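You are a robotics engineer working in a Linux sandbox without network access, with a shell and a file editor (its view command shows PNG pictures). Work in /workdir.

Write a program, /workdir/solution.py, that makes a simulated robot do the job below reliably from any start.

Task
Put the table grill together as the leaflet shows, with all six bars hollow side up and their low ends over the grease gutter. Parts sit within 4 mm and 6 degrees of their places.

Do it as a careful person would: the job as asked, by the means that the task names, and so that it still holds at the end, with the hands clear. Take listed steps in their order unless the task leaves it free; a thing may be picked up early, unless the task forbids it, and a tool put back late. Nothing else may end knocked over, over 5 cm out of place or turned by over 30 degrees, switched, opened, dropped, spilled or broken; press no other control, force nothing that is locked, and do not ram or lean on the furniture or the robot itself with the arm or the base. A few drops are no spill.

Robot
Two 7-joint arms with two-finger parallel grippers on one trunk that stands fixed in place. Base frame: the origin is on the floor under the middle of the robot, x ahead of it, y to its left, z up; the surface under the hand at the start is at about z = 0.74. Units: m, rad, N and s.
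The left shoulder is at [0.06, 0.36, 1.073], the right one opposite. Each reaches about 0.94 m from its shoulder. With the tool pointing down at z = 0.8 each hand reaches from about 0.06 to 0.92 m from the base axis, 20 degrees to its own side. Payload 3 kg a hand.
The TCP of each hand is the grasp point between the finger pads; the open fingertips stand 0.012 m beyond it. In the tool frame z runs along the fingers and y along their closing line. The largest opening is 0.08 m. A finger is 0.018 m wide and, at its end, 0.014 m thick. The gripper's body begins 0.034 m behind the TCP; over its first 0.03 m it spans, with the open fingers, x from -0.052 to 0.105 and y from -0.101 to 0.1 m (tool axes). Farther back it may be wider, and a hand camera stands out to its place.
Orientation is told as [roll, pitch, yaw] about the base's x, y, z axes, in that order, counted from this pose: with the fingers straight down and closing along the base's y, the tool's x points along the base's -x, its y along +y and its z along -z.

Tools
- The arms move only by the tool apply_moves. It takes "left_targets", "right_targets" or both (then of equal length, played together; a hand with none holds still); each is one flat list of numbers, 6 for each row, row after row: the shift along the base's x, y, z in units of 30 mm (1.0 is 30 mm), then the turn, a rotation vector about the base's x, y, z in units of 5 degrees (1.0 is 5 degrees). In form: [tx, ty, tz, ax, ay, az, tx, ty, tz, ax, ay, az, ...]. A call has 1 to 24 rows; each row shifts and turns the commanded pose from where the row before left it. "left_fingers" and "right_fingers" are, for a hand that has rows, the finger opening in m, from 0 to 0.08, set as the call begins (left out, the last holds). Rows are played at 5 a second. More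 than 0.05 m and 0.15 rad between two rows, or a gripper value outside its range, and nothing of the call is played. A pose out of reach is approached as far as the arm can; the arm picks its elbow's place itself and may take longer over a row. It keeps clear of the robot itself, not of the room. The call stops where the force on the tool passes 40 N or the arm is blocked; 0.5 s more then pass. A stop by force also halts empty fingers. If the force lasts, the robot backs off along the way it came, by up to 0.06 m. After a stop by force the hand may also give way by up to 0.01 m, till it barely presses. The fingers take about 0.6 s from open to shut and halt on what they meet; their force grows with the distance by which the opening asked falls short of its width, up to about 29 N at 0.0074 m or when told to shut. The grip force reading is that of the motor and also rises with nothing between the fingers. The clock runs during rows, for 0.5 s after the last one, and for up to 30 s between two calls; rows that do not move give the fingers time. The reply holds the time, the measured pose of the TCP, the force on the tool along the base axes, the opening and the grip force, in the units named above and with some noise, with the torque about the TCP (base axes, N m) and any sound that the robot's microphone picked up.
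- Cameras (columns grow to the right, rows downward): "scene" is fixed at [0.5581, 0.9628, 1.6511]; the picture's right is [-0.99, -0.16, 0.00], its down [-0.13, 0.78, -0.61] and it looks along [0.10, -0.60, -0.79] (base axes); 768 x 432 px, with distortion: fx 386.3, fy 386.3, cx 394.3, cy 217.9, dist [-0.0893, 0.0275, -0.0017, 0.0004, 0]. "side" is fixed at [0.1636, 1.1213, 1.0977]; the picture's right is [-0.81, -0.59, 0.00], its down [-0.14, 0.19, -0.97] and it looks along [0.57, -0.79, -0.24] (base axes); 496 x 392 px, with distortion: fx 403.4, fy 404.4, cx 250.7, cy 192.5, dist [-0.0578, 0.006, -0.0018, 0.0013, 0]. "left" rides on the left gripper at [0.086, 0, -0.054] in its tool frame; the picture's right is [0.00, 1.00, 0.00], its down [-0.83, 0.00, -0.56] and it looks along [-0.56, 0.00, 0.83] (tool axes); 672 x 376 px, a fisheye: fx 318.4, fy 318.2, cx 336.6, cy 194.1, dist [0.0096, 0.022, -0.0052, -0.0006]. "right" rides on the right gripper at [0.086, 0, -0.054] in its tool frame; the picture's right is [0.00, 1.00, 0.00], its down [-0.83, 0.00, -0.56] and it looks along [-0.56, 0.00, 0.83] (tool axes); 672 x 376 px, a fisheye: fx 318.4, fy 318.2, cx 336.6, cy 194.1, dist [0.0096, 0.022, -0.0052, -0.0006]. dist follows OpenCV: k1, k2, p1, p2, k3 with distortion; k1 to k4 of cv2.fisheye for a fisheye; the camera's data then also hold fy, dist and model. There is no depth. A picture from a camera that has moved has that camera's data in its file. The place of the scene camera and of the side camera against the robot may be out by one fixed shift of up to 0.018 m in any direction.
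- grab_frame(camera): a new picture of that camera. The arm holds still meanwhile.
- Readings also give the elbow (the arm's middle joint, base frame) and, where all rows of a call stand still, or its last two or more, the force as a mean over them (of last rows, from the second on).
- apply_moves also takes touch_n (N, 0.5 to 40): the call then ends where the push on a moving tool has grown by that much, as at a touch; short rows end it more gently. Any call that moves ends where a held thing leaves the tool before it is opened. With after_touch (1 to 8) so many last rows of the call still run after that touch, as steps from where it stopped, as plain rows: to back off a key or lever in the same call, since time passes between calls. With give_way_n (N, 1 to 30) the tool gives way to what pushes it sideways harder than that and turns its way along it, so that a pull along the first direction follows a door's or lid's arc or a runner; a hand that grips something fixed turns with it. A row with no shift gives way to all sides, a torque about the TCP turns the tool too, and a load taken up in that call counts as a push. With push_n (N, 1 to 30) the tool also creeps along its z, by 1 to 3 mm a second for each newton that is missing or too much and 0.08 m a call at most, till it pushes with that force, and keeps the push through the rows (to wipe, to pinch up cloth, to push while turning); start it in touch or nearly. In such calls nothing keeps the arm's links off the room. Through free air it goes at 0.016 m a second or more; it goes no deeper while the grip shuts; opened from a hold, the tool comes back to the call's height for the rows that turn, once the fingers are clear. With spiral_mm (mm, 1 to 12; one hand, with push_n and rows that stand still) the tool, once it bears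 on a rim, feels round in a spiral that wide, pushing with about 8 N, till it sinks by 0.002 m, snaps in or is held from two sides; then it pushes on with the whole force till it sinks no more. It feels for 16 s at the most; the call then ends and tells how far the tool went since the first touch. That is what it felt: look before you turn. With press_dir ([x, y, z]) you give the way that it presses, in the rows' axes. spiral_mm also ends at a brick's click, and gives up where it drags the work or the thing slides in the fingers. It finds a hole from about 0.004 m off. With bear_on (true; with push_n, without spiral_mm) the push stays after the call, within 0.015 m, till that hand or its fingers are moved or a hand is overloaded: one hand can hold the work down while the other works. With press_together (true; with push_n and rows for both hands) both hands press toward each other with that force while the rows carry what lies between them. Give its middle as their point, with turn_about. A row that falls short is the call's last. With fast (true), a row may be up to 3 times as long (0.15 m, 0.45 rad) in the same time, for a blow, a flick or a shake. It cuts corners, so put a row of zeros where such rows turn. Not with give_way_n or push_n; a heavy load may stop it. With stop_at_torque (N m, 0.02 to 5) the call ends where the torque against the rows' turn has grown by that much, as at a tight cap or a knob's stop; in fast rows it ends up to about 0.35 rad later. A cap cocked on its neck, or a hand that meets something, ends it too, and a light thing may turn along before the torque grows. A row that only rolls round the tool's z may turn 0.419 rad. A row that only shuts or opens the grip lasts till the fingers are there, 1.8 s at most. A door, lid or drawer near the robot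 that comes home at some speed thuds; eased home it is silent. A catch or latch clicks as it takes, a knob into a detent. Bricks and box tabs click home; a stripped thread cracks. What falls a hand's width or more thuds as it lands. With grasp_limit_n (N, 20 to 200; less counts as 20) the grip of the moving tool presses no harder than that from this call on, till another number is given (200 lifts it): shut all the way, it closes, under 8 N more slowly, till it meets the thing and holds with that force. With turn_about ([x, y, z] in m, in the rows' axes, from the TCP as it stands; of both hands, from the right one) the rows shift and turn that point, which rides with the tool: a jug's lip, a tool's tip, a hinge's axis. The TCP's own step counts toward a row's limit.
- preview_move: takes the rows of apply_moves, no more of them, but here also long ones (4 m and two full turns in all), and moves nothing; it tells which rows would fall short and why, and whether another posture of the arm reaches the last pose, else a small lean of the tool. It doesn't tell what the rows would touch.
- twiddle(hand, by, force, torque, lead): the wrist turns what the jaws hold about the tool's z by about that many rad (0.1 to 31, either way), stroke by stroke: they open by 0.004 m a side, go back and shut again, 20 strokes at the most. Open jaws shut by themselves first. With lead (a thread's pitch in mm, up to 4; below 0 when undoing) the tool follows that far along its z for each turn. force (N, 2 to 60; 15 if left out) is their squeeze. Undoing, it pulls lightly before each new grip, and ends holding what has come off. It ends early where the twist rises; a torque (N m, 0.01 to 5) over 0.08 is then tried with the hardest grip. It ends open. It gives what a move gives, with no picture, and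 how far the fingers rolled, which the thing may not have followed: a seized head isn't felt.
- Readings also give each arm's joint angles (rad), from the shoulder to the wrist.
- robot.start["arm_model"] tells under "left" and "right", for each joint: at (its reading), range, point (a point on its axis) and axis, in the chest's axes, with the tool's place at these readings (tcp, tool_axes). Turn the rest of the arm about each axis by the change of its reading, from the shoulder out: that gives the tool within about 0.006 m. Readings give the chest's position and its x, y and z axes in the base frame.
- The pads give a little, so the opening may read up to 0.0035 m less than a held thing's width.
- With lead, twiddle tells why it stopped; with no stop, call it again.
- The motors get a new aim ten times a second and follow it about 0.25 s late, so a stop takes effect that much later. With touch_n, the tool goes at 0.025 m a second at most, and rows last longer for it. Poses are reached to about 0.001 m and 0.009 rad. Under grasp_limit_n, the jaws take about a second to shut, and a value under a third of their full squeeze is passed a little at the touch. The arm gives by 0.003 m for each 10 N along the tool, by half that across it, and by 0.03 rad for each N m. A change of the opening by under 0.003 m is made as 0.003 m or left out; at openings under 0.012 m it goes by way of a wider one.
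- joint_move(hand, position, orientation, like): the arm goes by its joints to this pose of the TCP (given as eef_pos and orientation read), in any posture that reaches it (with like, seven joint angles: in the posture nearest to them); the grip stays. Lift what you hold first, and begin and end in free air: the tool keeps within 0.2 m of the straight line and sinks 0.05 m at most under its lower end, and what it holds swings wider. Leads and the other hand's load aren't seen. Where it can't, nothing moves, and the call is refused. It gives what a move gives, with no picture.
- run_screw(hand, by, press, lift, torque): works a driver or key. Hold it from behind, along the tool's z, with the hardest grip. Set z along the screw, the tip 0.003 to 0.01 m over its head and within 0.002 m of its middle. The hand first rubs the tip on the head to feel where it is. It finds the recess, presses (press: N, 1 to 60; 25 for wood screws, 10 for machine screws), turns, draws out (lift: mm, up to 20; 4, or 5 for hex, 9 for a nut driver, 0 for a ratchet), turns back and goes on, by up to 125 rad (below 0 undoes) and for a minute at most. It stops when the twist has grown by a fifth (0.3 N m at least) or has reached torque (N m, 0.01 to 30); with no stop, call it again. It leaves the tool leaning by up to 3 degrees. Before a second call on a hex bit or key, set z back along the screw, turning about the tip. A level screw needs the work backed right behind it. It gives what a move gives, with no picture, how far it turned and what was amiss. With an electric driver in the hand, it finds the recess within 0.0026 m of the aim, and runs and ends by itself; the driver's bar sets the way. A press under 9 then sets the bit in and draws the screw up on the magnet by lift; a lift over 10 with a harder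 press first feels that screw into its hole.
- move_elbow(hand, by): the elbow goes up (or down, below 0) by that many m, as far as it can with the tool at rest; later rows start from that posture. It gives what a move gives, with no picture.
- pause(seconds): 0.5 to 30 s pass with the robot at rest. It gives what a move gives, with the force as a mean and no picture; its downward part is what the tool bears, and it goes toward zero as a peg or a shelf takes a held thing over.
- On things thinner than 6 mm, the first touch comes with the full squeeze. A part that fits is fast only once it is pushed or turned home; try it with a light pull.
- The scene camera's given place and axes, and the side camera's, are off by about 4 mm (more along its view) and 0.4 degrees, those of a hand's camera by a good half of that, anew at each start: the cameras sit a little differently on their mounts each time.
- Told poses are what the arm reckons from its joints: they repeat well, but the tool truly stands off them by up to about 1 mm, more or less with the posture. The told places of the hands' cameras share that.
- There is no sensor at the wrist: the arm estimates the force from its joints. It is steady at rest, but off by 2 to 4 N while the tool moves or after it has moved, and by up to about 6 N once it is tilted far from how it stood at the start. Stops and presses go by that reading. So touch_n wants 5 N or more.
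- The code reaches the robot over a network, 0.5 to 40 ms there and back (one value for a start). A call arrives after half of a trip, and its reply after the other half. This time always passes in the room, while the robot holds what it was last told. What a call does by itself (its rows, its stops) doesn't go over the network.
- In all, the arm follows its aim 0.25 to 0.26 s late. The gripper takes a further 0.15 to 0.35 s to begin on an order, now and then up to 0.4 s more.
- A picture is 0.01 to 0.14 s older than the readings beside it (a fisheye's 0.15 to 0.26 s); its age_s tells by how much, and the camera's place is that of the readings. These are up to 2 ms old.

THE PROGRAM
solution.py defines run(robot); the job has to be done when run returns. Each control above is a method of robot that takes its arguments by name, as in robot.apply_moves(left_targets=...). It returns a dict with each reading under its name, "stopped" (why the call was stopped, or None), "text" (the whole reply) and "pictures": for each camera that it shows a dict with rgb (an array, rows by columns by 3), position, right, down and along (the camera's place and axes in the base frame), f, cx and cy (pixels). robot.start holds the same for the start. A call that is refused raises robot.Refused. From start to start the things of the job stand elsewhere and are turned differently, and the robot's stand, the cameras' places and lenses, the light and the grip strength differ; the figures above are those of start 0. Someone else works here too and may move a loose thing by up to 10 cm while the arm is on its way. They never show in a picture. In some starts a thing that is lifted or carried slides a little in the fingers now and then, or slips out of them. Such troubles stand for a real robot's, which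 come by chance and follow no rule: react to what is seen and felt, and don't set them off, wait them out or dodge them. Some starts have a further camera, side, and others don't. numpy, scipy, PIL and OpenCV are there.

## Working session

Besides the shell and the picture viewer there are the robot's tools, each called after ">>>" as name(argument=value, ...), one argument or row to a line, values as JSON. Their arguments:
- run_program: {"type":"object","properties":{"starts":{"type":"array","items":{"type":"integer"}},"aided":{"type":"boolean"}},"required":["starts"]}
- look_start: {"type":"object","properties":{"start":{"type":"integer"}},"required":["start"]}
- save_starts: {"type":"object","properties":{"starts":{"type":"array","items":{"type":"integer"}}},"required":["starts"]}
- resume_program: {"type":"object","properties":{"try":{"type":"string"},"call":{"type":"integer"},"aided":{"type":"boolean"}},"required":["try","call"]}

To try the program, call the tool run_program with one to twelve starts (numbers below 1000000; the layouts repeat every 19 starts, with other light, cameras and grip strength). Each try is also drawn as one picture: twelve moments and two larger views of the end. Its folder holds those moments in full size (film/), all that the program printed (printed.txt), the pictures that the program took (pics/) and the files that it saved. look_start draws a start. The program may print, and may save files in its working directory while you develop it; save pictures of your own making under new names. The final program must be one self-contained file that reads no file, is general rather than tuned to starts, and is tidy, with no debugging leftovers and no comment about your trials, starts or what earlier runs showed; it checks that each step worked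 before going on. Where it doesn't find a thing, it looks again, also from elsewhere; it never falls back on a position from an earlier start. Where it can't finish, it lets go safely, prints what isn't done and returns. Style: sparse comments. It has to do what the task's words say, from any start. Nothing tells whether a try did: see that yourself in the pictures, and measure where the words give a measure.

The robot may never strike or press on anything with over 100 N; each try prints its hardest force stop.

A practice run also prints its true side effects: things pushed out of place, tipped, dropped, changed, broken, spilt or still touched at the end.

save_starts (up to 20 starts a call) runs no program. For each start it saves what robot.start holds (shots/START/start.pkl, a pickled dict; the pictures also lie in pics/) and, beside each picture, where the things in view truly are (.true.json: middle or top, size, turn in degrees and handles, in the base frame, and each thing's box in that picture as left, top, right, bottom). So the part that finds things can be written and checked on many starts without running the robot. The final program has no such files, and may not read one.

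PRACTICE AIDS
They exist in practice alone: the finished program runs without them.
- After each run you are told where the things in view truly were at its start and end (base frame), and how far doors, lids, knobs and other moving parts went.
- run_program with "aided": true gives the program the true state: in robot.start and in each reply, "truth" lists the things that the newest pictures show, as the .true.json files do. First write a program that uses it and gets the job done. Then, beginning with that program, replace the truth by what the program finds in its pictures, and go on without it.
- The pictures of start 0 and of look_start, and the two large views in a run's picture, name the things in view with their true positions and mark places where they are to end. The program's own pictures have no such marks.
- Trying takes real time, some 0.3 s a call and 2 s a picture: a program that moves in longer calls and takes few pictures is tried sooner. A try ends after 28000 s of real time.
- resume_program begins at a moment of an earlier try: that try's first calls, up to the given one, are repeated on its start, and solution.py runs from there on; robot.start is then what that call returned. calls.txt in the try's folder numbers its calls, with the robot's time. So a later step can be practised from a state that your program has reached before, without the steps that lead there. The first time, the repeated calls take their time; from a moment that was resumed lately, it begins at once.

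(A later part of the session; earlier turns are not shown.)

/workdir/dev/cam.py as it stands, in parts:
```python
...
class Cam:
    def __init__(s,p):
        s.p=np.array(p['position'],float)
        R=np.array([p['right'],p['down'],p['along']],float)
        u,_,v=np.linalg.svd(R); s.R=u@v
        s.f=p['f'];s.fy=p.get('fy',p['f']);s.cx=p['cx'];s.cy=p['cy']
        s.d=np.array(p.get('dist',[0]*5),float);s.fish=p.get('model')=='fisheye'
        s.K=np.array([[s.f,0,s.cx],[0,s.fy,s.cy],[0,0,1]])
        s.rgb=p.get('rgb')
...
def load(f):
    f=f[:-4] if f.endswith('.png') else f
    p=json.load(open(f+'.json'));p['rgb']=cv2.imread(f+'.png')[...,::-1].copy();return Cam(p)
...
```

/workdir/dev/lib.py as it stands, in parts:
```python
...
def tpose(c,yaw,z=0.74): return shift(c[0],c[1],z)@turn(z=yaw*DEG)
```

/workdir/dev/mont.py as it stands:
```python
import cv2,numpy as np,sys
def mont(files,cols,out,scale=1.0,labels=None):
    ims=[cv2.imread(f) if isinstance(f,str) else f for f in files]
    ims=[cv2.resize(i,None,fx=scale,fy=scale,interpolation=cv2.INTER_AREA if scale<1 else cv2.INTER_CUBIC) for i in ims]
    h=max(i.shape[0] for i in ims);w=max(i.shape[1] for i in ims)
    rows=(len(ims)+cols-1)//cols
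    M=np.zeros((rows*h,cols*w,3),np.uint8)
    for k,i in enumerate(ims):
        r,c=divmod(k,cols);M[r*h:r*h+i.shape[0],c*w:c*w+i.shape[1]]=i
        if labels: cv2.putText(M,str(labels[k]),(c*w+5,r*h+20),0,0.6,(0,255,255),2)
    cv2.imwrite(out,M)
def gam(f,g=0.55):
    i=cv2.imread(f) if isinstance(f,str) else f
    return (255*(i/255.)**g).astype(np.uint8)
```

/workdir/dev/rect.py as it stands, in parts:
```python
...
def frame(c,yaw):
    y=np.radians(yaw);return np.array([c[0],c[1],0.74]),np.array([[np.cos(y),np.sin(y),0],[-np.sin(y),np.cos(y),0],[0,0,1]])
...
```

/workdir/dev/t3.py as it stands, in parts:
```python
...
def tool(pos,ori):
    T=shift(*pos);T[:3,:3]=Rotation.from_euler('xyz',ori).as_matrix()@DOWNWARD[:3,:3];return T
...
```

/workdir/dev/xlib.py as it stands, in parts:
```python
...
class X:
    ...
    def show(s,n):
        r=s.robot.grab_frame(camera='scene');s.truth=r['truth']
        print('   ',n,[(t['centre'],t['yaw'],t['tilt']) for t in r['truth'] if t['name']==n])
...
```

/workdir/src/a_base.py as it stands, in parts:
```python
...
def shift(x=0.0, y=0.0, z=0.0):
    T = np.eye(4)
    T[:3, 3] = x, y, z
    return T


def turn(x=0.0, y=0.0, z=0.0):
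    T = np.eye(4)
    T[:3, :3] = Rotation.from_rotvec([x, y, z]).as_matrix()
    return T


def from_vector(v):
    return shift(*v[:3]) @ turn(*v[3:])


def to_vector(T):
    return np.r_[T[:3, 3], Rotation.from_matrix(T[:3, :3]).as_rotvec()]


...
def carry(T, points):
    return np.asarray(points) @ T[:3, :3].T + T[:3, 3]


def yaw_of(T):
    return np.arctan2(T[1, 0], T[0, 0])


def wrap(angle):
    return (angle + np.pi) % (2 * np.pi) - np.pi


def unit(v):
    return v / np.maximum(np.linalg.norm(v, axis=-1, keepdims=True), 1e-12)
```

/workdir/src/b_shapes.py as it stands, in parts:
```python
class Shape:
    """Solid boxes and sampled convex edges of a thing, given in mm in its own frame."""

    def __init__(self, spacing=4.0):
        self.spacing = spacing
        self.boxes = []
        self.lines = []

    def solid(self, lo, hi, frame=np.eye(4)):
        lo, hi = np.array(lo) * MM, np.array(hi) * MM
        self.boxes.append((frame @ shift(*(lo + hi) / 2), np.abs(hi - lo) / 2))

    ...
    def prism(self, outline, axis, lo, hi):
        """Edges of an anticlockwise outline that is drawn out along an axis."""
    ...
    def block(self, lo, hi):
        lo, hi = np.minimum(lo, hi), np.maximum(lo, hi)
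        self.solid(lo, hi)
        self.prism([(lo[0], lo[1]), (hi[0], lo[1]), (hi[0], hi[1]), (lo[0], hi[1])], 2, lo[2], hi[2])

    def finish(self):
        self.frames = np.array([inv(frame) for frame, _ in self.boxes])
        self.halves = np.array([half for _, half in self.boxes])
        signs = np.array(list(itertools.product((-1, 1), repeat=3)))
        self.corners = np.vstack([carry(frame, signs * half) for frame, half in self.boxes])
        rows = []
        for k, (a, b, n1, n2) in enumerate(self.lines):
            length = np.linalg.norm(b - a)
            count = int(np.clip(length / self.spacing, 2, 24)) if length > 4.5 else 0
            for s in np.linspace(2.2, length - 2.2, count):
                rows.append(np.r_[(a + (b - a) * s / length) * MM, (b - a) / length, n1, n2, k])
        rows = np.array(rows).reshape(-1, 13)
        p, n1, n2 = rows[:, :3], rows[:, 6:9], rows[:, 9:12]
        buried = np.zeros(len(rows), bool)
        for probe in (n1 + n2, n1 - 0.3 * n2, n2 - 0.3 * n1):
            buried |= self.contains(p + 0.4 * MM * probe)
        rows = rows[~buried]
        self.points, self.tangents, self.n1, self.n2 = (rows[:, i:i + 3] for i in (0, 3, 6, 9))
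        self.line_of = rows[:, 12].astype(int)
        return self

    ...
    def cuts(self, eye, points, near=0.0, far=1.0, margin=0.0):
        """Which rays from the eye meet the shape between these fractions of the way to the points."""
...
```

View /workdir/dev/m1.png

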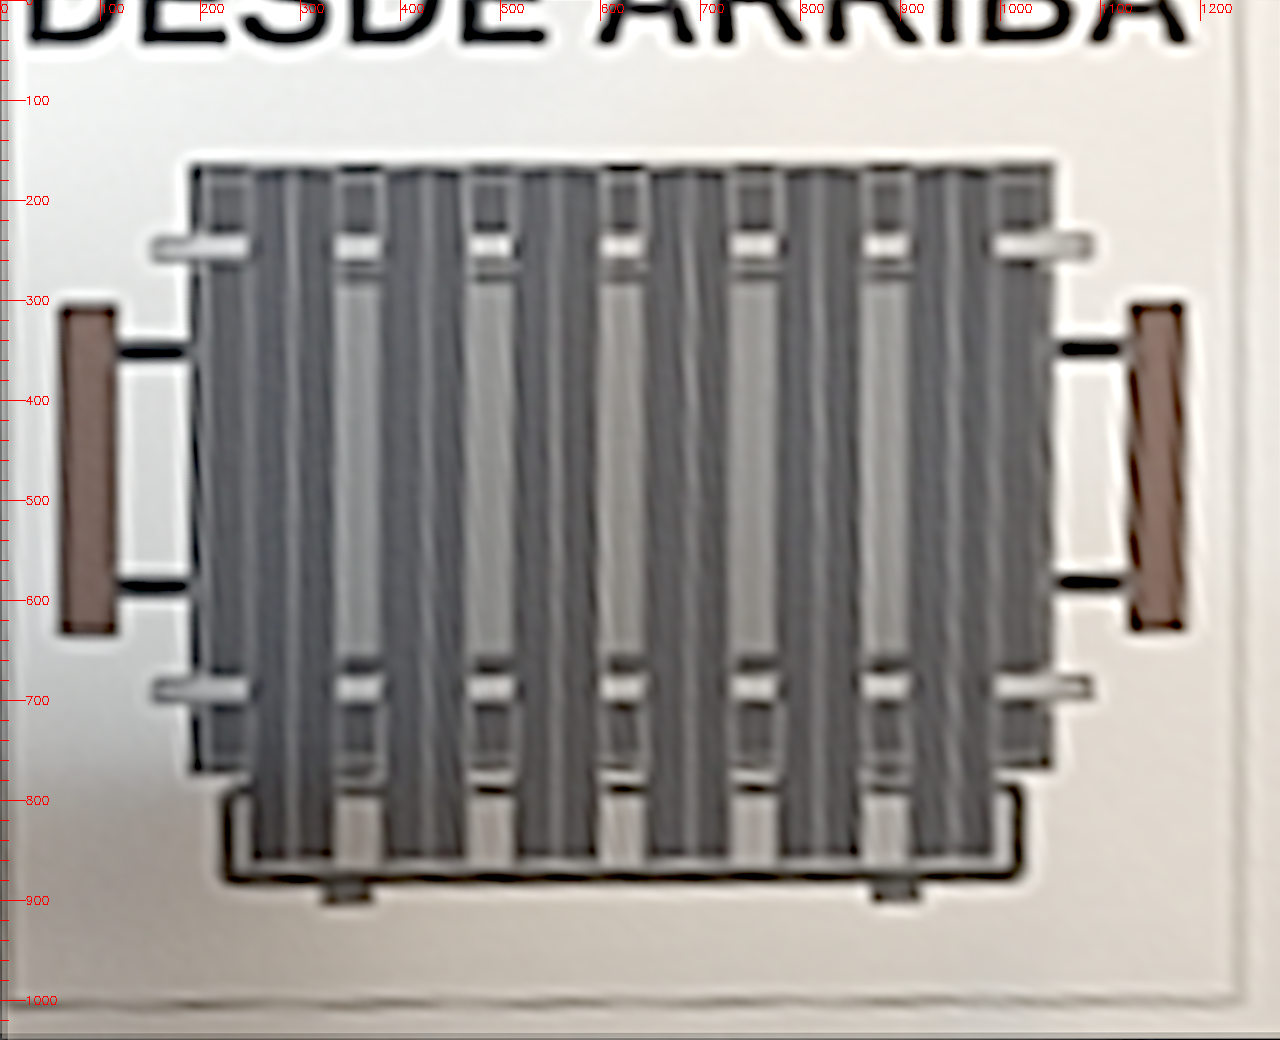

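```bash
cd /workdir/src && python3 - <<'E'
s=open('b_shapes.py').read()
s=s.replace("def __init__(self, spacing=4.0):\n        self.spacing = spacing","def __init__(self, spacing=4.0, dark=False):\n        self.spacing, self.dark = spacing, dark")
s=s.replace("""    def finish(self):
        self.frames = np.array([inv(frame) for frame, _ in self.boxes])
        self.halves = np.array([half for _, half in self.boxes])
        signs = np.array(list(itertools.product((-1, 1), repeat=3)))
        self.corners = np.vstack([carry(frame, signs * half) for frame, half in self.boxes])
""","""    def add(self, other, pose):
        self.boxes += [(pose @ frame, half) for frame, half in other.boxes]
        R, offset = pose[:3, :3], pose[:3, 3] / MM
        self.lines += [[R @ a + offset, R @ b + offset, R @ n1, R @ n2] for a, b, n1, n2 in other.lines]

    def finish(self):
        self.frames = np.array([inv(frame) for frame, _ in self.boxes])
        self.halves = np.array([half for _, half in self.boxes])
        self.cloud = np.vstack([carry(frame, box_cloud(half)) for frame, half in self.boxes])
""")
s='''def box_cloud(half):
    """Points on a box's surface, at most 12 mm apart."""
    axes = [np.linspace(-h, h, int(np.ceil(2 * h / 0.012)) + 1) for h in half]
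    grid = np.stack(np.meshgrid(*axes), -1).reshape(-1, 3)
    return grid[(np.abs(grid) > half - 1e-9).any(1)]


'''+s
open('b_shapes.py','w').write(s)
E
cat > c_parts.py <<'E'
def brazier_shape(length=118.0, width=83.0, wall=4.0, foot=21.0, floor=24.0, front=62.0, rear=80.0, top=98.0,
                  slot_y=60.0, slot=4.0, front_seat=74.0, rear_seat=82.0, hook_x=75.0, hook_w=7.0,
                  hook_z=58.0, hook_y=119.0, lip=67.0):
    """x along the rails, y from the hooks to the rear wall, z up from the table."""
    s = Shape(dark=True)
    inner = length - wall
    s.solid((-length, -width, foot), (length, width, floor))
    s.block((-inner, -width, foot), (inner, wall - width, front))
    s.block((-inner, width - wall, foot), (inner, width, rear))
    steps = [(-width, top), (-slot_y - slot, front_seat), (-slot_y + slot, top),
             (slot_y - slot, rear_seat), (slot_y + slot, top), (width, top)]
    spans = [(a, b, z) for (a, z), (b, _) in zip(steps, steps[1:])]
    outline = [(-width, foot), (width, foot)] + [p for a, b, z in spans[::-1] for p in ((b, z), (a, z))]
    for side in (-1, 1):
        lo, hi = sorted((side * inner, side * length))
        s.prism(outline, 0, lo, hi)
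        for a, b, z in spans:
            s.solid((lo, a, foot), (hi, b, z))
        x = side * hook_x
        s.block((x - hook_w, 3 - hook_y, hook_z - 4), (x + hook_w, -width, hook_z))
        s.block((x - hook_w, -hook_y, hook_z - 4), (x + hook_w, 3 - hook_y, lip))
        s.solid((side * 138, -45, 52), (side * 154, 45, 68))
        for y in (-62, 62):
            s.solid((side * 90, y - 8, 0), (side * 106, y + 8, foot))
    return s.finish()


def tray_shape(length, width, height, wall=2.0):
    s = Shape()
    s.solid((-length, -width, 0), (length, width, wall))
    for side in (-1, 1):
        s.block((-length, side * width, 0), (length, side * (width - wall), height))
        s.block((side * length, wall - width, 0), (side * (length - wall), width - wall, height))
    return s.finish()


def rail_shape(length=128.0, half=3.0, top=42.0, depth=9.0, ear=12.0, body=113.0, foot=109.0):
    s = Shape(3.0)
    notches = [p for x in np.arange(90, -91, -36) for p in ((x + depth, top), (x, top - depth), (x - depth, top))]
    end = [(foot, 0), (body, 7), (body, ear), (length, ear), (length, top)]
    s.prism(end + notches + [(-x, z) for x, z in end[::-1]], 1, -half, half)
    s.solid((-foot, -half, 0), (foot, half, ear))
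    s.solid((-length, -half, ear), (length, half, top - depth))
    for x in np.arange(-108, 109, 36):
        s.solid((x - 9, -half, top - depth), (x + 9, half, top))
    return s.finish()


def bar_shape(length=95.0, edge=12.3, sheet=2.0):
    """x along the bar, z up from the keel of the V."""
    s = Shape(3.0, dark=True)
    t = sheet / 2 ** 0.5
    s.prism([(0, 0), (edge, edge), (edge - t, edge + t), (0, 2 * t), (t - edge, edge + t), (-edge, edge)],
            0, -length, length)
    leg = edge * 2 ** 0.5
    s.solid((-length, 0, 0), (length, leg, sheet), turn(x=45 * DEG))
    s.solid((-length, 0, 0), (length, sheet, leg), turn(x=45 * DEG))
    return s.finish()


def rail_stand_shape():
    s = Shape()
    s.block((-95, -50, 0), (95, 50, 10))
    for x, y, side in itertools.product((-75, 75), (-25, 25), (-1, 1)):
        s.block((x - 12, y + side * 3.5, 10), (x + 12, y + side * 15.5, 24))
    return s.finish()


def bar_stand_shape():
    s = Shape()
    s.solid((-70, -120, 0), (70, 120, 8))
    for x in (-60, 60):
        s.solid((x - 6, -120, 8), (x + 6, 120, 20))
    return s.finish()


def loaded(stand, part, seats):
    s = Shape(6.0, part.dark)
    s.add(stand, np.eye(4))
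    for seat in seats:
        s.add(part, seat)
    return s.finish()


def hand_shape(opening):
    s = Shape()
    gap = opening / 2 / MM
    for side in (-1, 1):
        s.solid((-9, side * gap, -6), (9, side * (gap + 14), 11))
        s.solid((-9, side * (gap + 8), -14), (9, side * (gap + 19), -6))
        s.solid((-10, side * (gap + 12), -24), (10, side * (gap + 24), -14))
        s.solid((-11, side * (gap + 4), -34), (11, side * (gap + 27), -24))
    s.solid((-28, -101, -130), (28, 101, -34))
    s.solid((-52, -30, -130), (-28, 30, -34))
    return s


def fingertip_edges(opening):
    """Points and directions, in the tool frame, of the fingertips' edges that the hand's camera sees."""
    lines = [((9, 2, 10.05), (9, 7.7, 10.05)), ((9, 9.2, -3.5), (9, 9.2, 8.5)), ((9, 14.1, -3.5), (9, 14.1, 8.5)),
             ((9, 3, -5), (9, 7.7, -5)), ((-8.4, 2, -5), (-8.4, 7.2, -5)), ((-6.4, 8.2, -5), (7, 8.2, -5))]
    one = np.array(lines) * MM + (0, opening / 2, 0)
    ends = np.vstack([one, one * (1, -1, 1)])
    points = np.linspace(ends[:, 0], ends[:, 1], 8, axis=1).reshape(-1, 3)
    return points, np.repeat(unit(ends[:, 1] - ends[:, 0]), 8, axis=0)


BRAZIER = brazier_shape()
PAN = tray_shape(101.5, 54.5, 27)
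GUTTER = tray_shape(109.3, 13.5, 19.5)
RAIL = rail_shape()
BAR = bar_shape()
RAIL_STAND = rail_stand_shape()
BAR_STAND = bar_stand_shape()
RAIL_SEATS = [shift(0, y, 0.010) for y in (-0.025, 0.025)]
BAR_SEATS = [shift(0, y, 0.021) for y in np.linspace(-0.1, 0.1, 6)]
RAIL_SET = loaded(RAIL_STAND, RAIL, RAIL_SEATS)
BAR_SET = loaded(BAR_STAND, BAR, BAR_SEATS)

# The places in the brazier's frame, as the leaflet shows them.
PAN_PLACE = shift(0, 0, 0.024)
RAIL_PLACES = [shift(0, 0.060, 0.070), shift(0, -0.060, 0.062)]
GUTTER_PLACE = shift(0, -0.0995, 0.058)
BAR_PLACES = [shift(x, -0.012, 0.0984) @ turn(x=np.arctan2(8, 120)) @ turn(z=90 * DEG)
              for x in np.linspace(-0.09, 0.09, 6)]


E
cat > d_vision.py <<'E'
class View:
    """A hand camera's picture. The mount holds the estimated error of that camera's told place."""

    def __init__(self, picture, tool, opening, mount):
        u, _, v = np.linalg.svd(np.array([picture["right"], picture["down"], picture["along"]], float).T)
        self.told = shift(*picture["position"])
        self.told[:3, :3] = u @ v
        self.focal = np.array([picture["f"], picture.get("fy", picture["f"])])
        self.centre = np.array([picture["cx"], picture["cy"]])
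        self.dist = np.array(picture["dist"], float)
        self.tool, self.opening, self.mount = tool, opening, mount
        self.hand = hand_shape(opening).finish()
        self.image = cv2.GaussianBlur(np.asarray(picture["rgb"], np.float32), (0, 0), 0.5)

    @property
    def pose(self):
        return self.told @ from_vector(self.mount)

    @property
    def eye(self):
        return self.pose[:3, 3]

    def project(self, points):
        c = carry(inv(self.pose), points)
        r = np.maximum(np.hypot(c[..., 0], c[..., 1]), 1e-9)
        angle = np.arctan2(r, c[..., 2])
        a2, k = np.minimum(angle, 1.4) ** 2, self.dist
        bent = angle * (1 + a2 * (k[0] + a2 * (k[1] + a2 * (k[2] + a2 * k[3]))))
        return c[..., :2] * (bent / r)[..., None] * self.focal + self.centre

    def inside(self, pixels, border=5):
        size = np.array(self.image.shape[1::-1])
        within = ((pixels > border) & (pixels < size - 1 - border)).all(-1)
        return within & (np.linalg.norm((pixels - self.centre) / self.focal, axis=-1) < 1.05)

    def sees(self, points, blockers=()):
        seen = self.inside(self.project(points))
        for shape, pose, margin in [(self.hand, self.tool, 1.5 * MM)] + [(s, T, 0.0) for s, T in blockers]:
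            back = inv(pose)
            seen[seen] = ~shape.cuts(carry(back, self.eye), carry(back, points[seen]), far=0.985, margin=margin)
        return seen

    def sample(self, pixels):
        if pixels.size == 0:
            return np.zeros(pixels.shape[:-1] + (3,), np.float32)
        return cv2.remap(self.image, pixels.astype(np.float32), None, cv2.INTER_LINEAR,
                         borderMode=cv2.BORDER_REPLICATE)


class Profiles:
    """A picture's contrast across expected edges, for offsets within a radius (px)."""

    STEP = 0.5

    def __init__(self, view, points, tangents, outward, radius):
        self.points, self.pixels = points, view.project(points)
        slopes = np.stack([view.project(points + 1e-5 * e) - self.pixels for e in np.eye(3)], 2) / 1e-5
        along = unit(np.einsum("nij,nj->ni", slopes, tangents))
        across = along[:, ::-1] * (1, -1)
        gain = np.einsum("ni,nij->nj", across, slopes)
        sign = np.where((gain * outward).sum(1) < 0, -1, 1)[:, None]
        self.across, self.gain = across * sign, gain * sign
        self.offsets = np.arange(-radius - 2, radius + 2.1, self.STEP)
        line = self.pixels[:, None] + self.offsets[:, None] * self.across[:, None]
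        profile = sum(view.sample(line + d * along[:, None]) for d in (-1.5, 0, 1.5)) / 3
        self.slope = gaussian_filter1d(profile, 1.0, axis=1, order=1, mode="nearest") / self.STEP
        self.strength = np.linalg.norm(self.slope, axis=2)
        level = gaussian_filter1d(np.linalg.norm(profile, axis=2), 3.0, axis=1, mode="nearest")
        self.contrast = self.strength / (level + 40) * view.inside(line, 2)
        self.weight = np.ones(len(points))

    def motion(self, frame):
        """Pixels of edge shift for each component of a small move of the points, in that frame."""
        gain = self.gain @ frame[:3, :3]
        return np.c_[gain, np.cross(carry(inv(frame), self.points), gain)]

    def nearest(self, radius):
        """Offset (px) and quality (0 to 1) of the best edge near each sample."""
        s = self.strength
        peak = np.zeros(s.shape, bool)
        peak[:, 1:-1] = (s[:, 1:-1] > s[:, :-2]) & (s[:, 1:-1] >= s[:, 2:])
        quality = np.clip((self.contrast - 0.015) / 0.06, 0, 1) * (peak & (np.abs(self.offsets) <= radius))
        merit = quality * (1 + 2 * np.minimum(self.contrast, 0.3)) * (1 - 0.6 * np.abs(self.offsets) / radius)
        rows, best = np.arange(len(s)), np.clip(merit.argmax(1), 1, s.shape[1] - 2)
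        a, b, c = s[rows, best - 1], s[rows, best], s[rows, best + 1]
        fine = np.clip(0.5 * (a - c) / np.minimum(a - 2 * b + c, -1e-6), -0.5, 0.5)
        return self.offsets[best] + fine * self.STEP, quality[rows, best]


class Edges(Profiles):
    """The profiles of those edges of a shape that a view shows."""

    def __init__(self, view, shape, pose, radius, blockers=()):
        eye = carry(inv(pose), view.eye)
        sight = unit(shape.points - eye)
        facing1, facing2 = -(sight * shape.n1).sum(1), -(sight * shape.n2).sum(1)
        outward = shape.n1 + shape.n2
        lifted = shape.points + 0.3 * MM * outward
        keep = (np.maximum(facing1, facing2) > 0.03) & (np.abs((sight * shape.tangents).sum(1)) < 0.95)
        keep[keep] = view.sees(carry(pose, lifted[keep]), blockers)
        keep[keep] = ~shape.cuts(eye, lifted[keep])
        R = pose[:3, :3].T
        super().__init__(view, carry(pose, shape.points[keep]), shape.tangents[keep] @ R, outward[keep] @ R, radius)
        self.index = np.flatnonzero(keep)
        contour = np.minimum(facing1, facing2)[keep] < 0.03
        self.outline = contour & ~shape.cuts(eye, lifted[keep], 1.0, 9.0)
        self.weight = np.where(self.outline, 1.0, np.where(contour, 0.5, 0.3))
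        if shape.dark:
            self.contrast *= np.where(self.outline[:, None] & (self.slope.sum(2) < 0), 0.35, 1.0)


def best_move(profiles, motion, spread):
    """The small move, of about that spread, that lays the most expected edges on edges of the pictures."""
    contrast = np.vstack([p.contrast for p in profiles])
    merit = np.sqrt(np.clip(contrast - 0.01, 0, 0.25)) * np.concatenate([p.weight for p in profiles])[:, None]
    merit[:, [0, -1]] = 0
    every = slice(None, None, 1 + len(merit) // 700)
    merit, motion = merit[every].astype(np.float32), (motion[every] / Profiles.STEP).astype(np.float32)
    rows, middle = np.arange(len(merit)), merit.shape[1] // 2
    random = np.random.default_rng(0)
    seeds = np.zeros((1, 6))
    for scale, blur in ((1.2, 3.5), (0.35, 2.0), (0.15, 1.2), (0.06, 1.0)):
        table = gaussian_filter1d(merit, blur, axis=1, mode="constant")
        moves = np.vstack([seeds, np.repeat(seeds, 2400 // len(seeds), 0) + scale * random.normal(size=(2400, 6))])
        columns = np.clip(((moves * spread).astype(np.float32) @ motion.T + middle + 0.5).astype(int), 0, 2 * middle)
        score = table[rows, columns].sum(1) - 0.25 * (moves ** 2).sum(1)
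        seeds = moves[np.argsort(-score)[:24]]
    return seeds[0] * spread


def solve(profiles, motion, radius, spread, offset):
    """A robust step towards the nearest edges, held back by the spread round an earlier estimate."""
    found, quality = map(np.concatenate, zip(*[p.nearest(radius) for p in profiles]))
    quality = quality * np.concatenate([p.weight for p in profiles])
    step, prior = np.zeros(6), np.diag(spread ** -2.0)
    for _ in range(4):
        weight = quality / (1 + ((found - motion @ step) / (0.45 * radius)) ** 2) ** 2
        normal = motion.T @ (motion * weight[:, None]) + prior
        step = np.linalg.solve(normal, motion.T @ (weight * found) - prior @ offset)
    return step, np.sqrt(np.diag(np.linalg.inv(normal)))


def spread(x=0.0, y=0.0, z=0.0, roll=0.0, pitch=0.0, yaw=0.0):
    """How far (mm, degrees) a pose may be off, in the thing's own frame."""
    return np.maximum([x * MM, y * MM, z * MM, roll * DEG, pitch * DEG, yaw * DEG], 1e-5)


class Fit:
    """The pose near a guess at which a shape's edges lie best on those in the views."""

    def __init__(self, shape, guess, views, doubt, blockers=(), reach=16):
        self.pose, self.error, self.support, self.count = guess, doubt, 0.0, 0
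        for radius in (reach, 3.0, 2.5, 2.0, 2.0):
            edges = [Edges(view, shape, self.pose, radius, blockers) for view in views]
            motion = np.vstack([e.motion(self.pose) for e in edges])
            if len(motion) < 12:
                return
            if radius == reach:
                step = best_move(edges, motion, doubt)
            else:
                step, self.error = solve(edges, motion, radius, doubt, to_vector(inv(guess) @ self.pose))
            self.pose = self.pose @ from_vector(step)
        found, quality = map(np.concatenate, zip(*[e.nearest(2.0) for e in edges]))
        weight = np.concatenate([e.weight for e in edges])
        self.support = weight @ (np.minimum(2 * quality, 1) * (np.abs(found) < 1.5)) / weight.sum()
        self.count = len(weight)


def calibrate(views):
    """Finds the error of a hand camera's told place from where the fingertips show."""
    mount = views[0].mount
    doubt = spread(1.6, 1.6, 3.2, 0.12, 0.12, 0.12)
    mount[:] = 0
    for radius in (24, 3.0, 2.0, 2.0, 1.5):
        profiles = []
        for view in views:
            points, tangents = fingertip_edges(view.opening)
            profiles.append(Profiles(view, carry(view.tool, points), tangents @ view.tool[:3, :3].T, UP, radius))
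        motion = -np.vstack([p.motion(view.pose) for p, view in zip(profiles, views)])
        mount += best_move(profiles, motion, doubt) if radius > 3 else solve(profiles, motion, radius, doubt, mount)[0]
    return np.mean([(np.abs(found) < 1) & (quality > 0.2) for found, quality in (p.nearest(1.5) for p in profiles)])


class Plan:
    """Maps of edge directions on level planes over the table, in which shapes are searched for."""

    CELL = 0.003
    BINS = 12

    def __init__(self, views, low=(0.40, -0.60), high=(1.10, 0.95)):
        self.views, self.low = views, np.array(low)
        self.size = ((np.array(high) - low) / self.CELL).astype(int)
        self.maps = {}

    def level(self, z):
        if z not in self.maps:
            x, y = (self.low[i] + (np.arange(2 * self.size[i]) - 0.5) * self.CELL / 2 for i in (0, 1))
            grid = np.stack(np.broadcast_arrays(x[:, None], y[None], z), -1)
            total, seen = np.zeros((self.BINS, *self.size), np.float32), np.zeros(self.size, np.float32)
            for view in self.views:
                pixels = view.project(grid)
                flat = cv2.GaussianBlur(view.sample(pixels), (0, 0), 0.6)
                gx, gy = (cv2.Sobel(flat, cv2.CV_32F, *d) / 8 for d in ((0, 1), (1, 0)))
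                xx, yy, xy = (cv2.blur((a * b).sum(2), (2, 2)) for a, b in ((gx, gx), (gy, gy), (gx, gy)))
                contrast = ((xx - yy) ** 2 + 4 * xy ** 2) ** 0.25 / (np.linalg.norm(flat, axis=2) + 40)
                merit, double = np.sqrt(np.clip((contrast - 0.015) / 0.1, 0, 1)), np.arctan2(2 * xy, xx - yy)
                coarse = grid[::8, ::8]
                shown = view.sees(coarse.reshape(-1, 3)).reshape(coarse.shape[:2])
                trust = shown * (view.eye[2] - z) ** 2 / ((coarse - view.eye) ** 2).sum(2) ** 2
                trust = cv2.resize(cv2.erode(trust.astype(np.float32), None), tuple(self.size[::-1]))
                for k in range(self.BINS):
                    agree = np.clip((np.cos(double - 2 * np.pi * k / self.BINS) - 0.6) / 0.3, 0, 1)
                    total[k] += trust * cv2.dilate(merit * agree, np.ones((4, 4)))[1::2, 1::2]
                seen += trust
            self.maps[z] = np.pad(total / (seen + 0.1), ((0, 0), (70, 70), (70, 70)))
        return self.maps[z]

    def candidates(self, shape, rest, count, turns=np.pi, allowed=None):
        """Likely poses of a shape that lies in the rest pose, shifted and turned on the table."""
        points, tangents = carry(rest, shape.points), shape.tangents @ rest[:3, :3].T
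        rising = np.maximum(shape.n1 @ rest[2, :3], shape.n2 @ rest[2, :3])
        top = (rising > 0.5) & (np.abs(tangents[:, 2]) < 0.3) & (points[:, 2] > (points[:, 2].max() + TABLE_Z) / 2)
        chosen = np.flatnonzero(top)
        chosen = chosen[np.linspace(0, len(chosen) - 1, min(len(chosen), 110)).astype(int)]
        maps = [self.level(round(float(z) / 0.004) * 0.004) for z in points[chosen, 2]]
        normals = np.arctan2(tangents[chosen, 0], -tangents[chosen, 1])
        best, best_yaw = np.zeros(self.size, np.float32), np.zeros(self.size, np.float32)
        for yaw in np.arange(0, turns, 3 * DEG):
            cells = np.round(carry(turn(z=yaw), points[chosen])[:, :2] / self.CELL).astype(int) + 70
            bins = np.round((normals + yaw) / np.pi * self.BINS).astype(int) % self.BINS
            score = np.zeros(self.size, np.float32)
            for level, k, (i, j) in zip(maps, bins, cells):
                score += level[k, i:i + self.size[0], j:j + self.size[1]]
            best_yaw[score > best] = yaw
            np.maximum(best, score, out=best)
        poses = []
        peaks = np.argwhere((best == cv2.dilate(best, np.ones((7, 7)))) & (best > 0.25 * len(chosen)))
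        for cell in peaks[np.argsort(-best[tuple(peaks.T)])][:300]:
            pose = shift(*(self.low + cell * self.CELL)) @ turn(z=float(best_yaw[tuple(cell)])) @ rest
            if len(poses) < count and (allowed is None or allowed(pose)):
                poses.append(pose)
        return poses


def table_front(views):
    """The table's front edge as (x at y = 0, slope), from the step in hue between floor and table."""
    x, y = np.arange(0.36, 0.80, 0.002), np.linspace(-0.3, 0.7, 41)
    slopes = np.linspace(-0.2, 0.2, 41)
    score = np.zeros((len(slopes), len(x)))
    for view, (i, slope) in itertools.product(views, enumerate(slopes)):
        grid = np.stack(np.broadcast_arrays(x[:, None] + slope * y, y, TABLE_Z - 0.035), -1)
        pixels = view.project(grid)
        colour = view.sample(pixels) + 8
        step = gaussian_filter1d(np.log(colour[..., 1] / colour[..., 0]), 2.0, axis=0, order=1)
        score[i] += (np.clip(step, -0.03, 0.03) * view.inside(pixels, 12)).sum(1)
    i, j = np.unravel_index(score.argmax(), score.shape)
    return x[j], slopes[i]


E
cd ../dev; cat >> lib.py <<'E'
def toolpose(pos,ori):
    T=shift(*pos);T[:3,:3]=Rotation.from_euler('xyz',ori).as_matrix()@DOWNWARD[:3,:3];return T
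def startviews(s):
    st=pickle.load(open(f'/workdir/shots/{s}/start.pkl','rb'));V=[]
    for h in ('left','right'):
        V.append(View(st['pictures'][h],toolpose(st[h+'_eef_pos'],st[h+'_orientation']),st[h+'_gripper_width'],np.zeros(6)))
    return V
def truth(s):
    out=[]
    for f in glob.glob(f'/workdir/shots/{s}/pics/*.true.json'):
        for t in json.load(open(f))['things']:
            if not any(o['name']==t['name'] and o['centre']==t['centre'] for o in out): out.append(t)
    return out
def layout(s):
    T=truth(s);g=lambda n:[t for t in T if t['name']==n];L={}
    t=g('table brazier')[0];L['brazier']=tpose(t['centre'],t['yaw'])@shift(y=0.018)
    t=g('coal pan')[0];L['pan']=tpose(t['centre'],t['yaw'])
    t=g('grease gutter')[0];L['gutter']=tpose(t['centre'],t['yaw'])
    r=g('notched rail');L['rails']=tpose(np.mean([t['centre'] for t in r],0),r[0]['yaw'])
    r=g('grill bar');L['bars']=tpose(np.mean([t['centre'] for t in r],0),r[0]['yaw']+90)
    return L
def perr(A,B,sym=True):
    d=to_vector(inv(B)@A);y=wrap(yaw_of(A)-yaw_of(B))
    if sym: y=wrap(2*y)/2
    return np.r_[(A[:3,3]-B[:3,3])/MM,y/DEG]
E
cat > t5.py <<'E'
from lib import *
np.set_printoptions(suppress=True,precision=1,linewidth=200)
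E={}
for s in map(int,sys.argv[1:]):
    V=startviews(s);t0=time.time();c=[calibrate([v]) for v in V];L=layout(s);e=table_front(V);E[s]=e
    P=Plan(V);out=f'{s} cal {c[0]:.2f} {c[1]:.2f} edge {e[0]:.3f} {e[1]:.2f} '
    for n,sh,tu in (('brazier',BRAZIER,2*np.pi),('bars',BAR_SET,np.pi),('rails',RAIL_SET,np.pi),('pan',PAN,np.pi),('gutter',GUTTER,np.pi)):
        C=P.candidates(sh,shift(z=TABLE_Z),4,tu)
        F=[Fit(sh,T,V,spread(4,4,0.5,0,0,1.5)) for T in C]
        good=[np.abs(perr(f.pose,L[n],n!='brazier')).max()<6 for f in F]
        out+=f'| {n} '+' '.join(('*' if g else '')+f'{f.support:.2f}' for f,g in zip(F,good))+' '
    print(out,round(time.time()-t0,1),flush=True)
E
export OMP_NUM_THREADS=1 OPENBLAS_NUM_THREADS=1; python3 t5.py 0 1 2 3 4 5 6 7 8 9 > o1.txt & python3 t5.py 10 11 12 13 14 15 16 17 18 > o2.txt; wait; cat o1.txt o2.txt
```

```text
0 cal 1.00 0.96 edge 0.524 0.00 | brazier *0.87 0.44 0.36 0.29 | bars *0.97 0.86 0.86 0.86 | rails *0.89 *0.89 0.35 0.35 | pan *0.95 0.61 0.58 0.62 | gutter *0.83 0.62 0.54 0.58  7.1
1 cal 0.90 0.98 edge 0.522 0.01 | brazier *0.86 0.34 0.29 0.26 | bars *0.92 0.80 0.62 0.80 | rails *0.88 0.59 0.56 0.52 | pan *0.90 0.61 0.57 0.59 | gutter 0.64 *0.81 0.56 0.59  6.6
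2 cal 0.99 0.99 edge 0.522 0.00 | brazier *0.76 0.26 0.28 0.27 | bars *0.91 0.77 *0.91 0.77 | rails 0.28 0.36 0.27 0.37 | pan 0.52 0.47 0.51 0.50 | gutter *0.75 0.57 0.54 0.68  6.6
3 cal 0.91 0.98 edge 0.520 0.00 | brazier *0.84 0.31 0.27 0.33 | bars *0.93 0.55 0.59 0.81 | rails *0.82 0.47 0.40 0.18 | pan 0.74 0.45 0.48 0.41 | gutter *0.82 0.54 0.67 0.53  6.7
4 cal 1.00 0.96 edge 0.570 0.01 | brazier *0.86 0.39 0.37 0.50 | bars *0.91 *0.91 0.53 0.75 | rails *0.86 0.33 0.54 0.32 | pan 0.66 *0.86 0.59 0.57 | gutter *0.85 0.53 0.57 0.54  6.7
5 cal 0.99 1.00 edge 0.576 0.01 | brazier *0.83 0.35 0.60 0.27 | bars *0.92 0.82 0.60 0.83 | rails 0.60 *0.88 0.57 0.51 | pan *0.97 0.62 0.61 0.58 | gutter *0.85 0.69 0.54 0.64  6.5
6 cal 0.99 0.95 edge 0.522 -0.01 | brazier *0.86 0.31 0.45 0.28 | bars *0.93 0.49 0.80 0.80 | rails *0.81 0.54 0.56 0.49 | pan *0.89 0.50 0.51 0.49 | gutter *0.83 0.61 0.55 0.58  6.4
7 cal 0.99 0.99 edge 0.620 0.00 | brazier 0.31 *0.74 0.35 0.32 | bars *0.93 0.82 0.52 0.78 | rails 0.28 0.30 0.29 0.28 | pan 0.56 0.52 0.52 0.55 | gutter *0.71 0.66 0.57 0.71  6.5
8 cal 1.00 0.99 edge 0.520 0.00 | brazier *0.90 0.34 0.31 0.41 | bars 0.92 0.78 0.92 0.80 | rails *0.81 0.59 0.58 0.47 | pan *0.71 0.72 0.59 0.63 | gutter *0.73 0.73 0.67 0.59  6.5
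9 cal 0.97 0.91 edge 0.574 0.01 | brazier *0.88 0.41 0.29 0.22 | bars *0.88 0.72 0.76 0.76 | rails *0.82 *0.82 0.34 0.28 | pan *0.91 0.57 0.55 0.46 | gutter *0.91 0.45 0.43 0.46  6.9
10 cal 0.99 0.95 edge 0.570 0.01 | brazier *0.78 0.37 0.37 0.30 | bars *0.96 *0.96 0.60 0.80 | rails *0.83 *0.83 0.51 0.48 | pan *0.88 0.58 0.42 0.46 | gutter *0.79 0.58 0.44 0.65  7.4
11 cal 0.96 0.97 edge 0.522 0.01 | brazier *0.90 0.38 0.29 *0.90 | bars *0.97 0.62 0.66 0.82 | rails *0.83 *0.83 0.53 0.45 | pan *0.96 0.58 0.54 *0.88 | gutter *0.86 0.65 0.66 0.54  6.7
12 cal 0.98 0.98 edge 0.522 0.00 | brazier *0.83 0.35 0.29 0.30 | bars *0.88 0.76 0.71 0.76 | rails *0.84 0.33 0.33 0.26 | pan *0.93 0.54 0.40 0.49 | gutter *0.65 0.55 0.52 0.47  6.8
13 cal 0.97 0.98 edge 0.520 0.01 | brazier *0.87 0.33 0.31 0.30 | bars *0.89 *0.89 0.78 *0.89 | rails *0.83 0.50 0.40 0.34 | pan 0.68 0.54 0.51 0.60 | gutter *0.91 0.55 0.56 0.63  6.5
14 cal 0.97 0.96 edge 0.524 0.01 | brazier *0.79 0.24 0.26 0.24 | bars *0.91 0.75 0.79 0.49 | rails 0.28 0.31 0.30 0.27 | pan 0.55 0.35 0.39 0.43 | gutter *0.82 0.60 0.65 0.43  6.8
15 cal 1.00 0.90 edge 0.522 0.00 | brazier *0.87 0.35 0.37 0.31 | bars *0.95 0.60 0.87 0.58 | rails *0.93 0.58 0.55 0.61 | pan *0.97 0.66 0.59 0.53 | gutter *0.83 0.70 0.69 0.54  6.3
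16 cal 0.93 0.92 edge 0.520 0.01 | brazier *0.72 0.38 0.26 0.25 | bars *0.88 0.75 *0.88 0.74 | rails *0.76 0.54 0.53 0.45 | pan 0.82 0.62 0.46 0.65 | gutter 0.69 0.46 0.51 0.53  6.4
17 cal 0.95 0.97 edge 0.518 0.01 | brazier *0.89 0.47 0.57 0.56 | bars *0.94 0.79 0.80 0.68 | rails *0.80 *0.80 *0.80 0.36 | pan *0.95 *0.94 *0.88 0.49 | gutter *0.93 0.61 0.49 0.63  6.5
18 cal 0.88 0.97 edge 0.522 0.01 | brazier *0.79 0.29 0.27 0.24 | bars *0.85 0.70 *0.85 0.50 | rails *0.75 0.49 *0.75 0.53 | pan *0.84 0.45 0.53 0.57 | gutter *0.76 0.42 0.42 0.37  7.0
```

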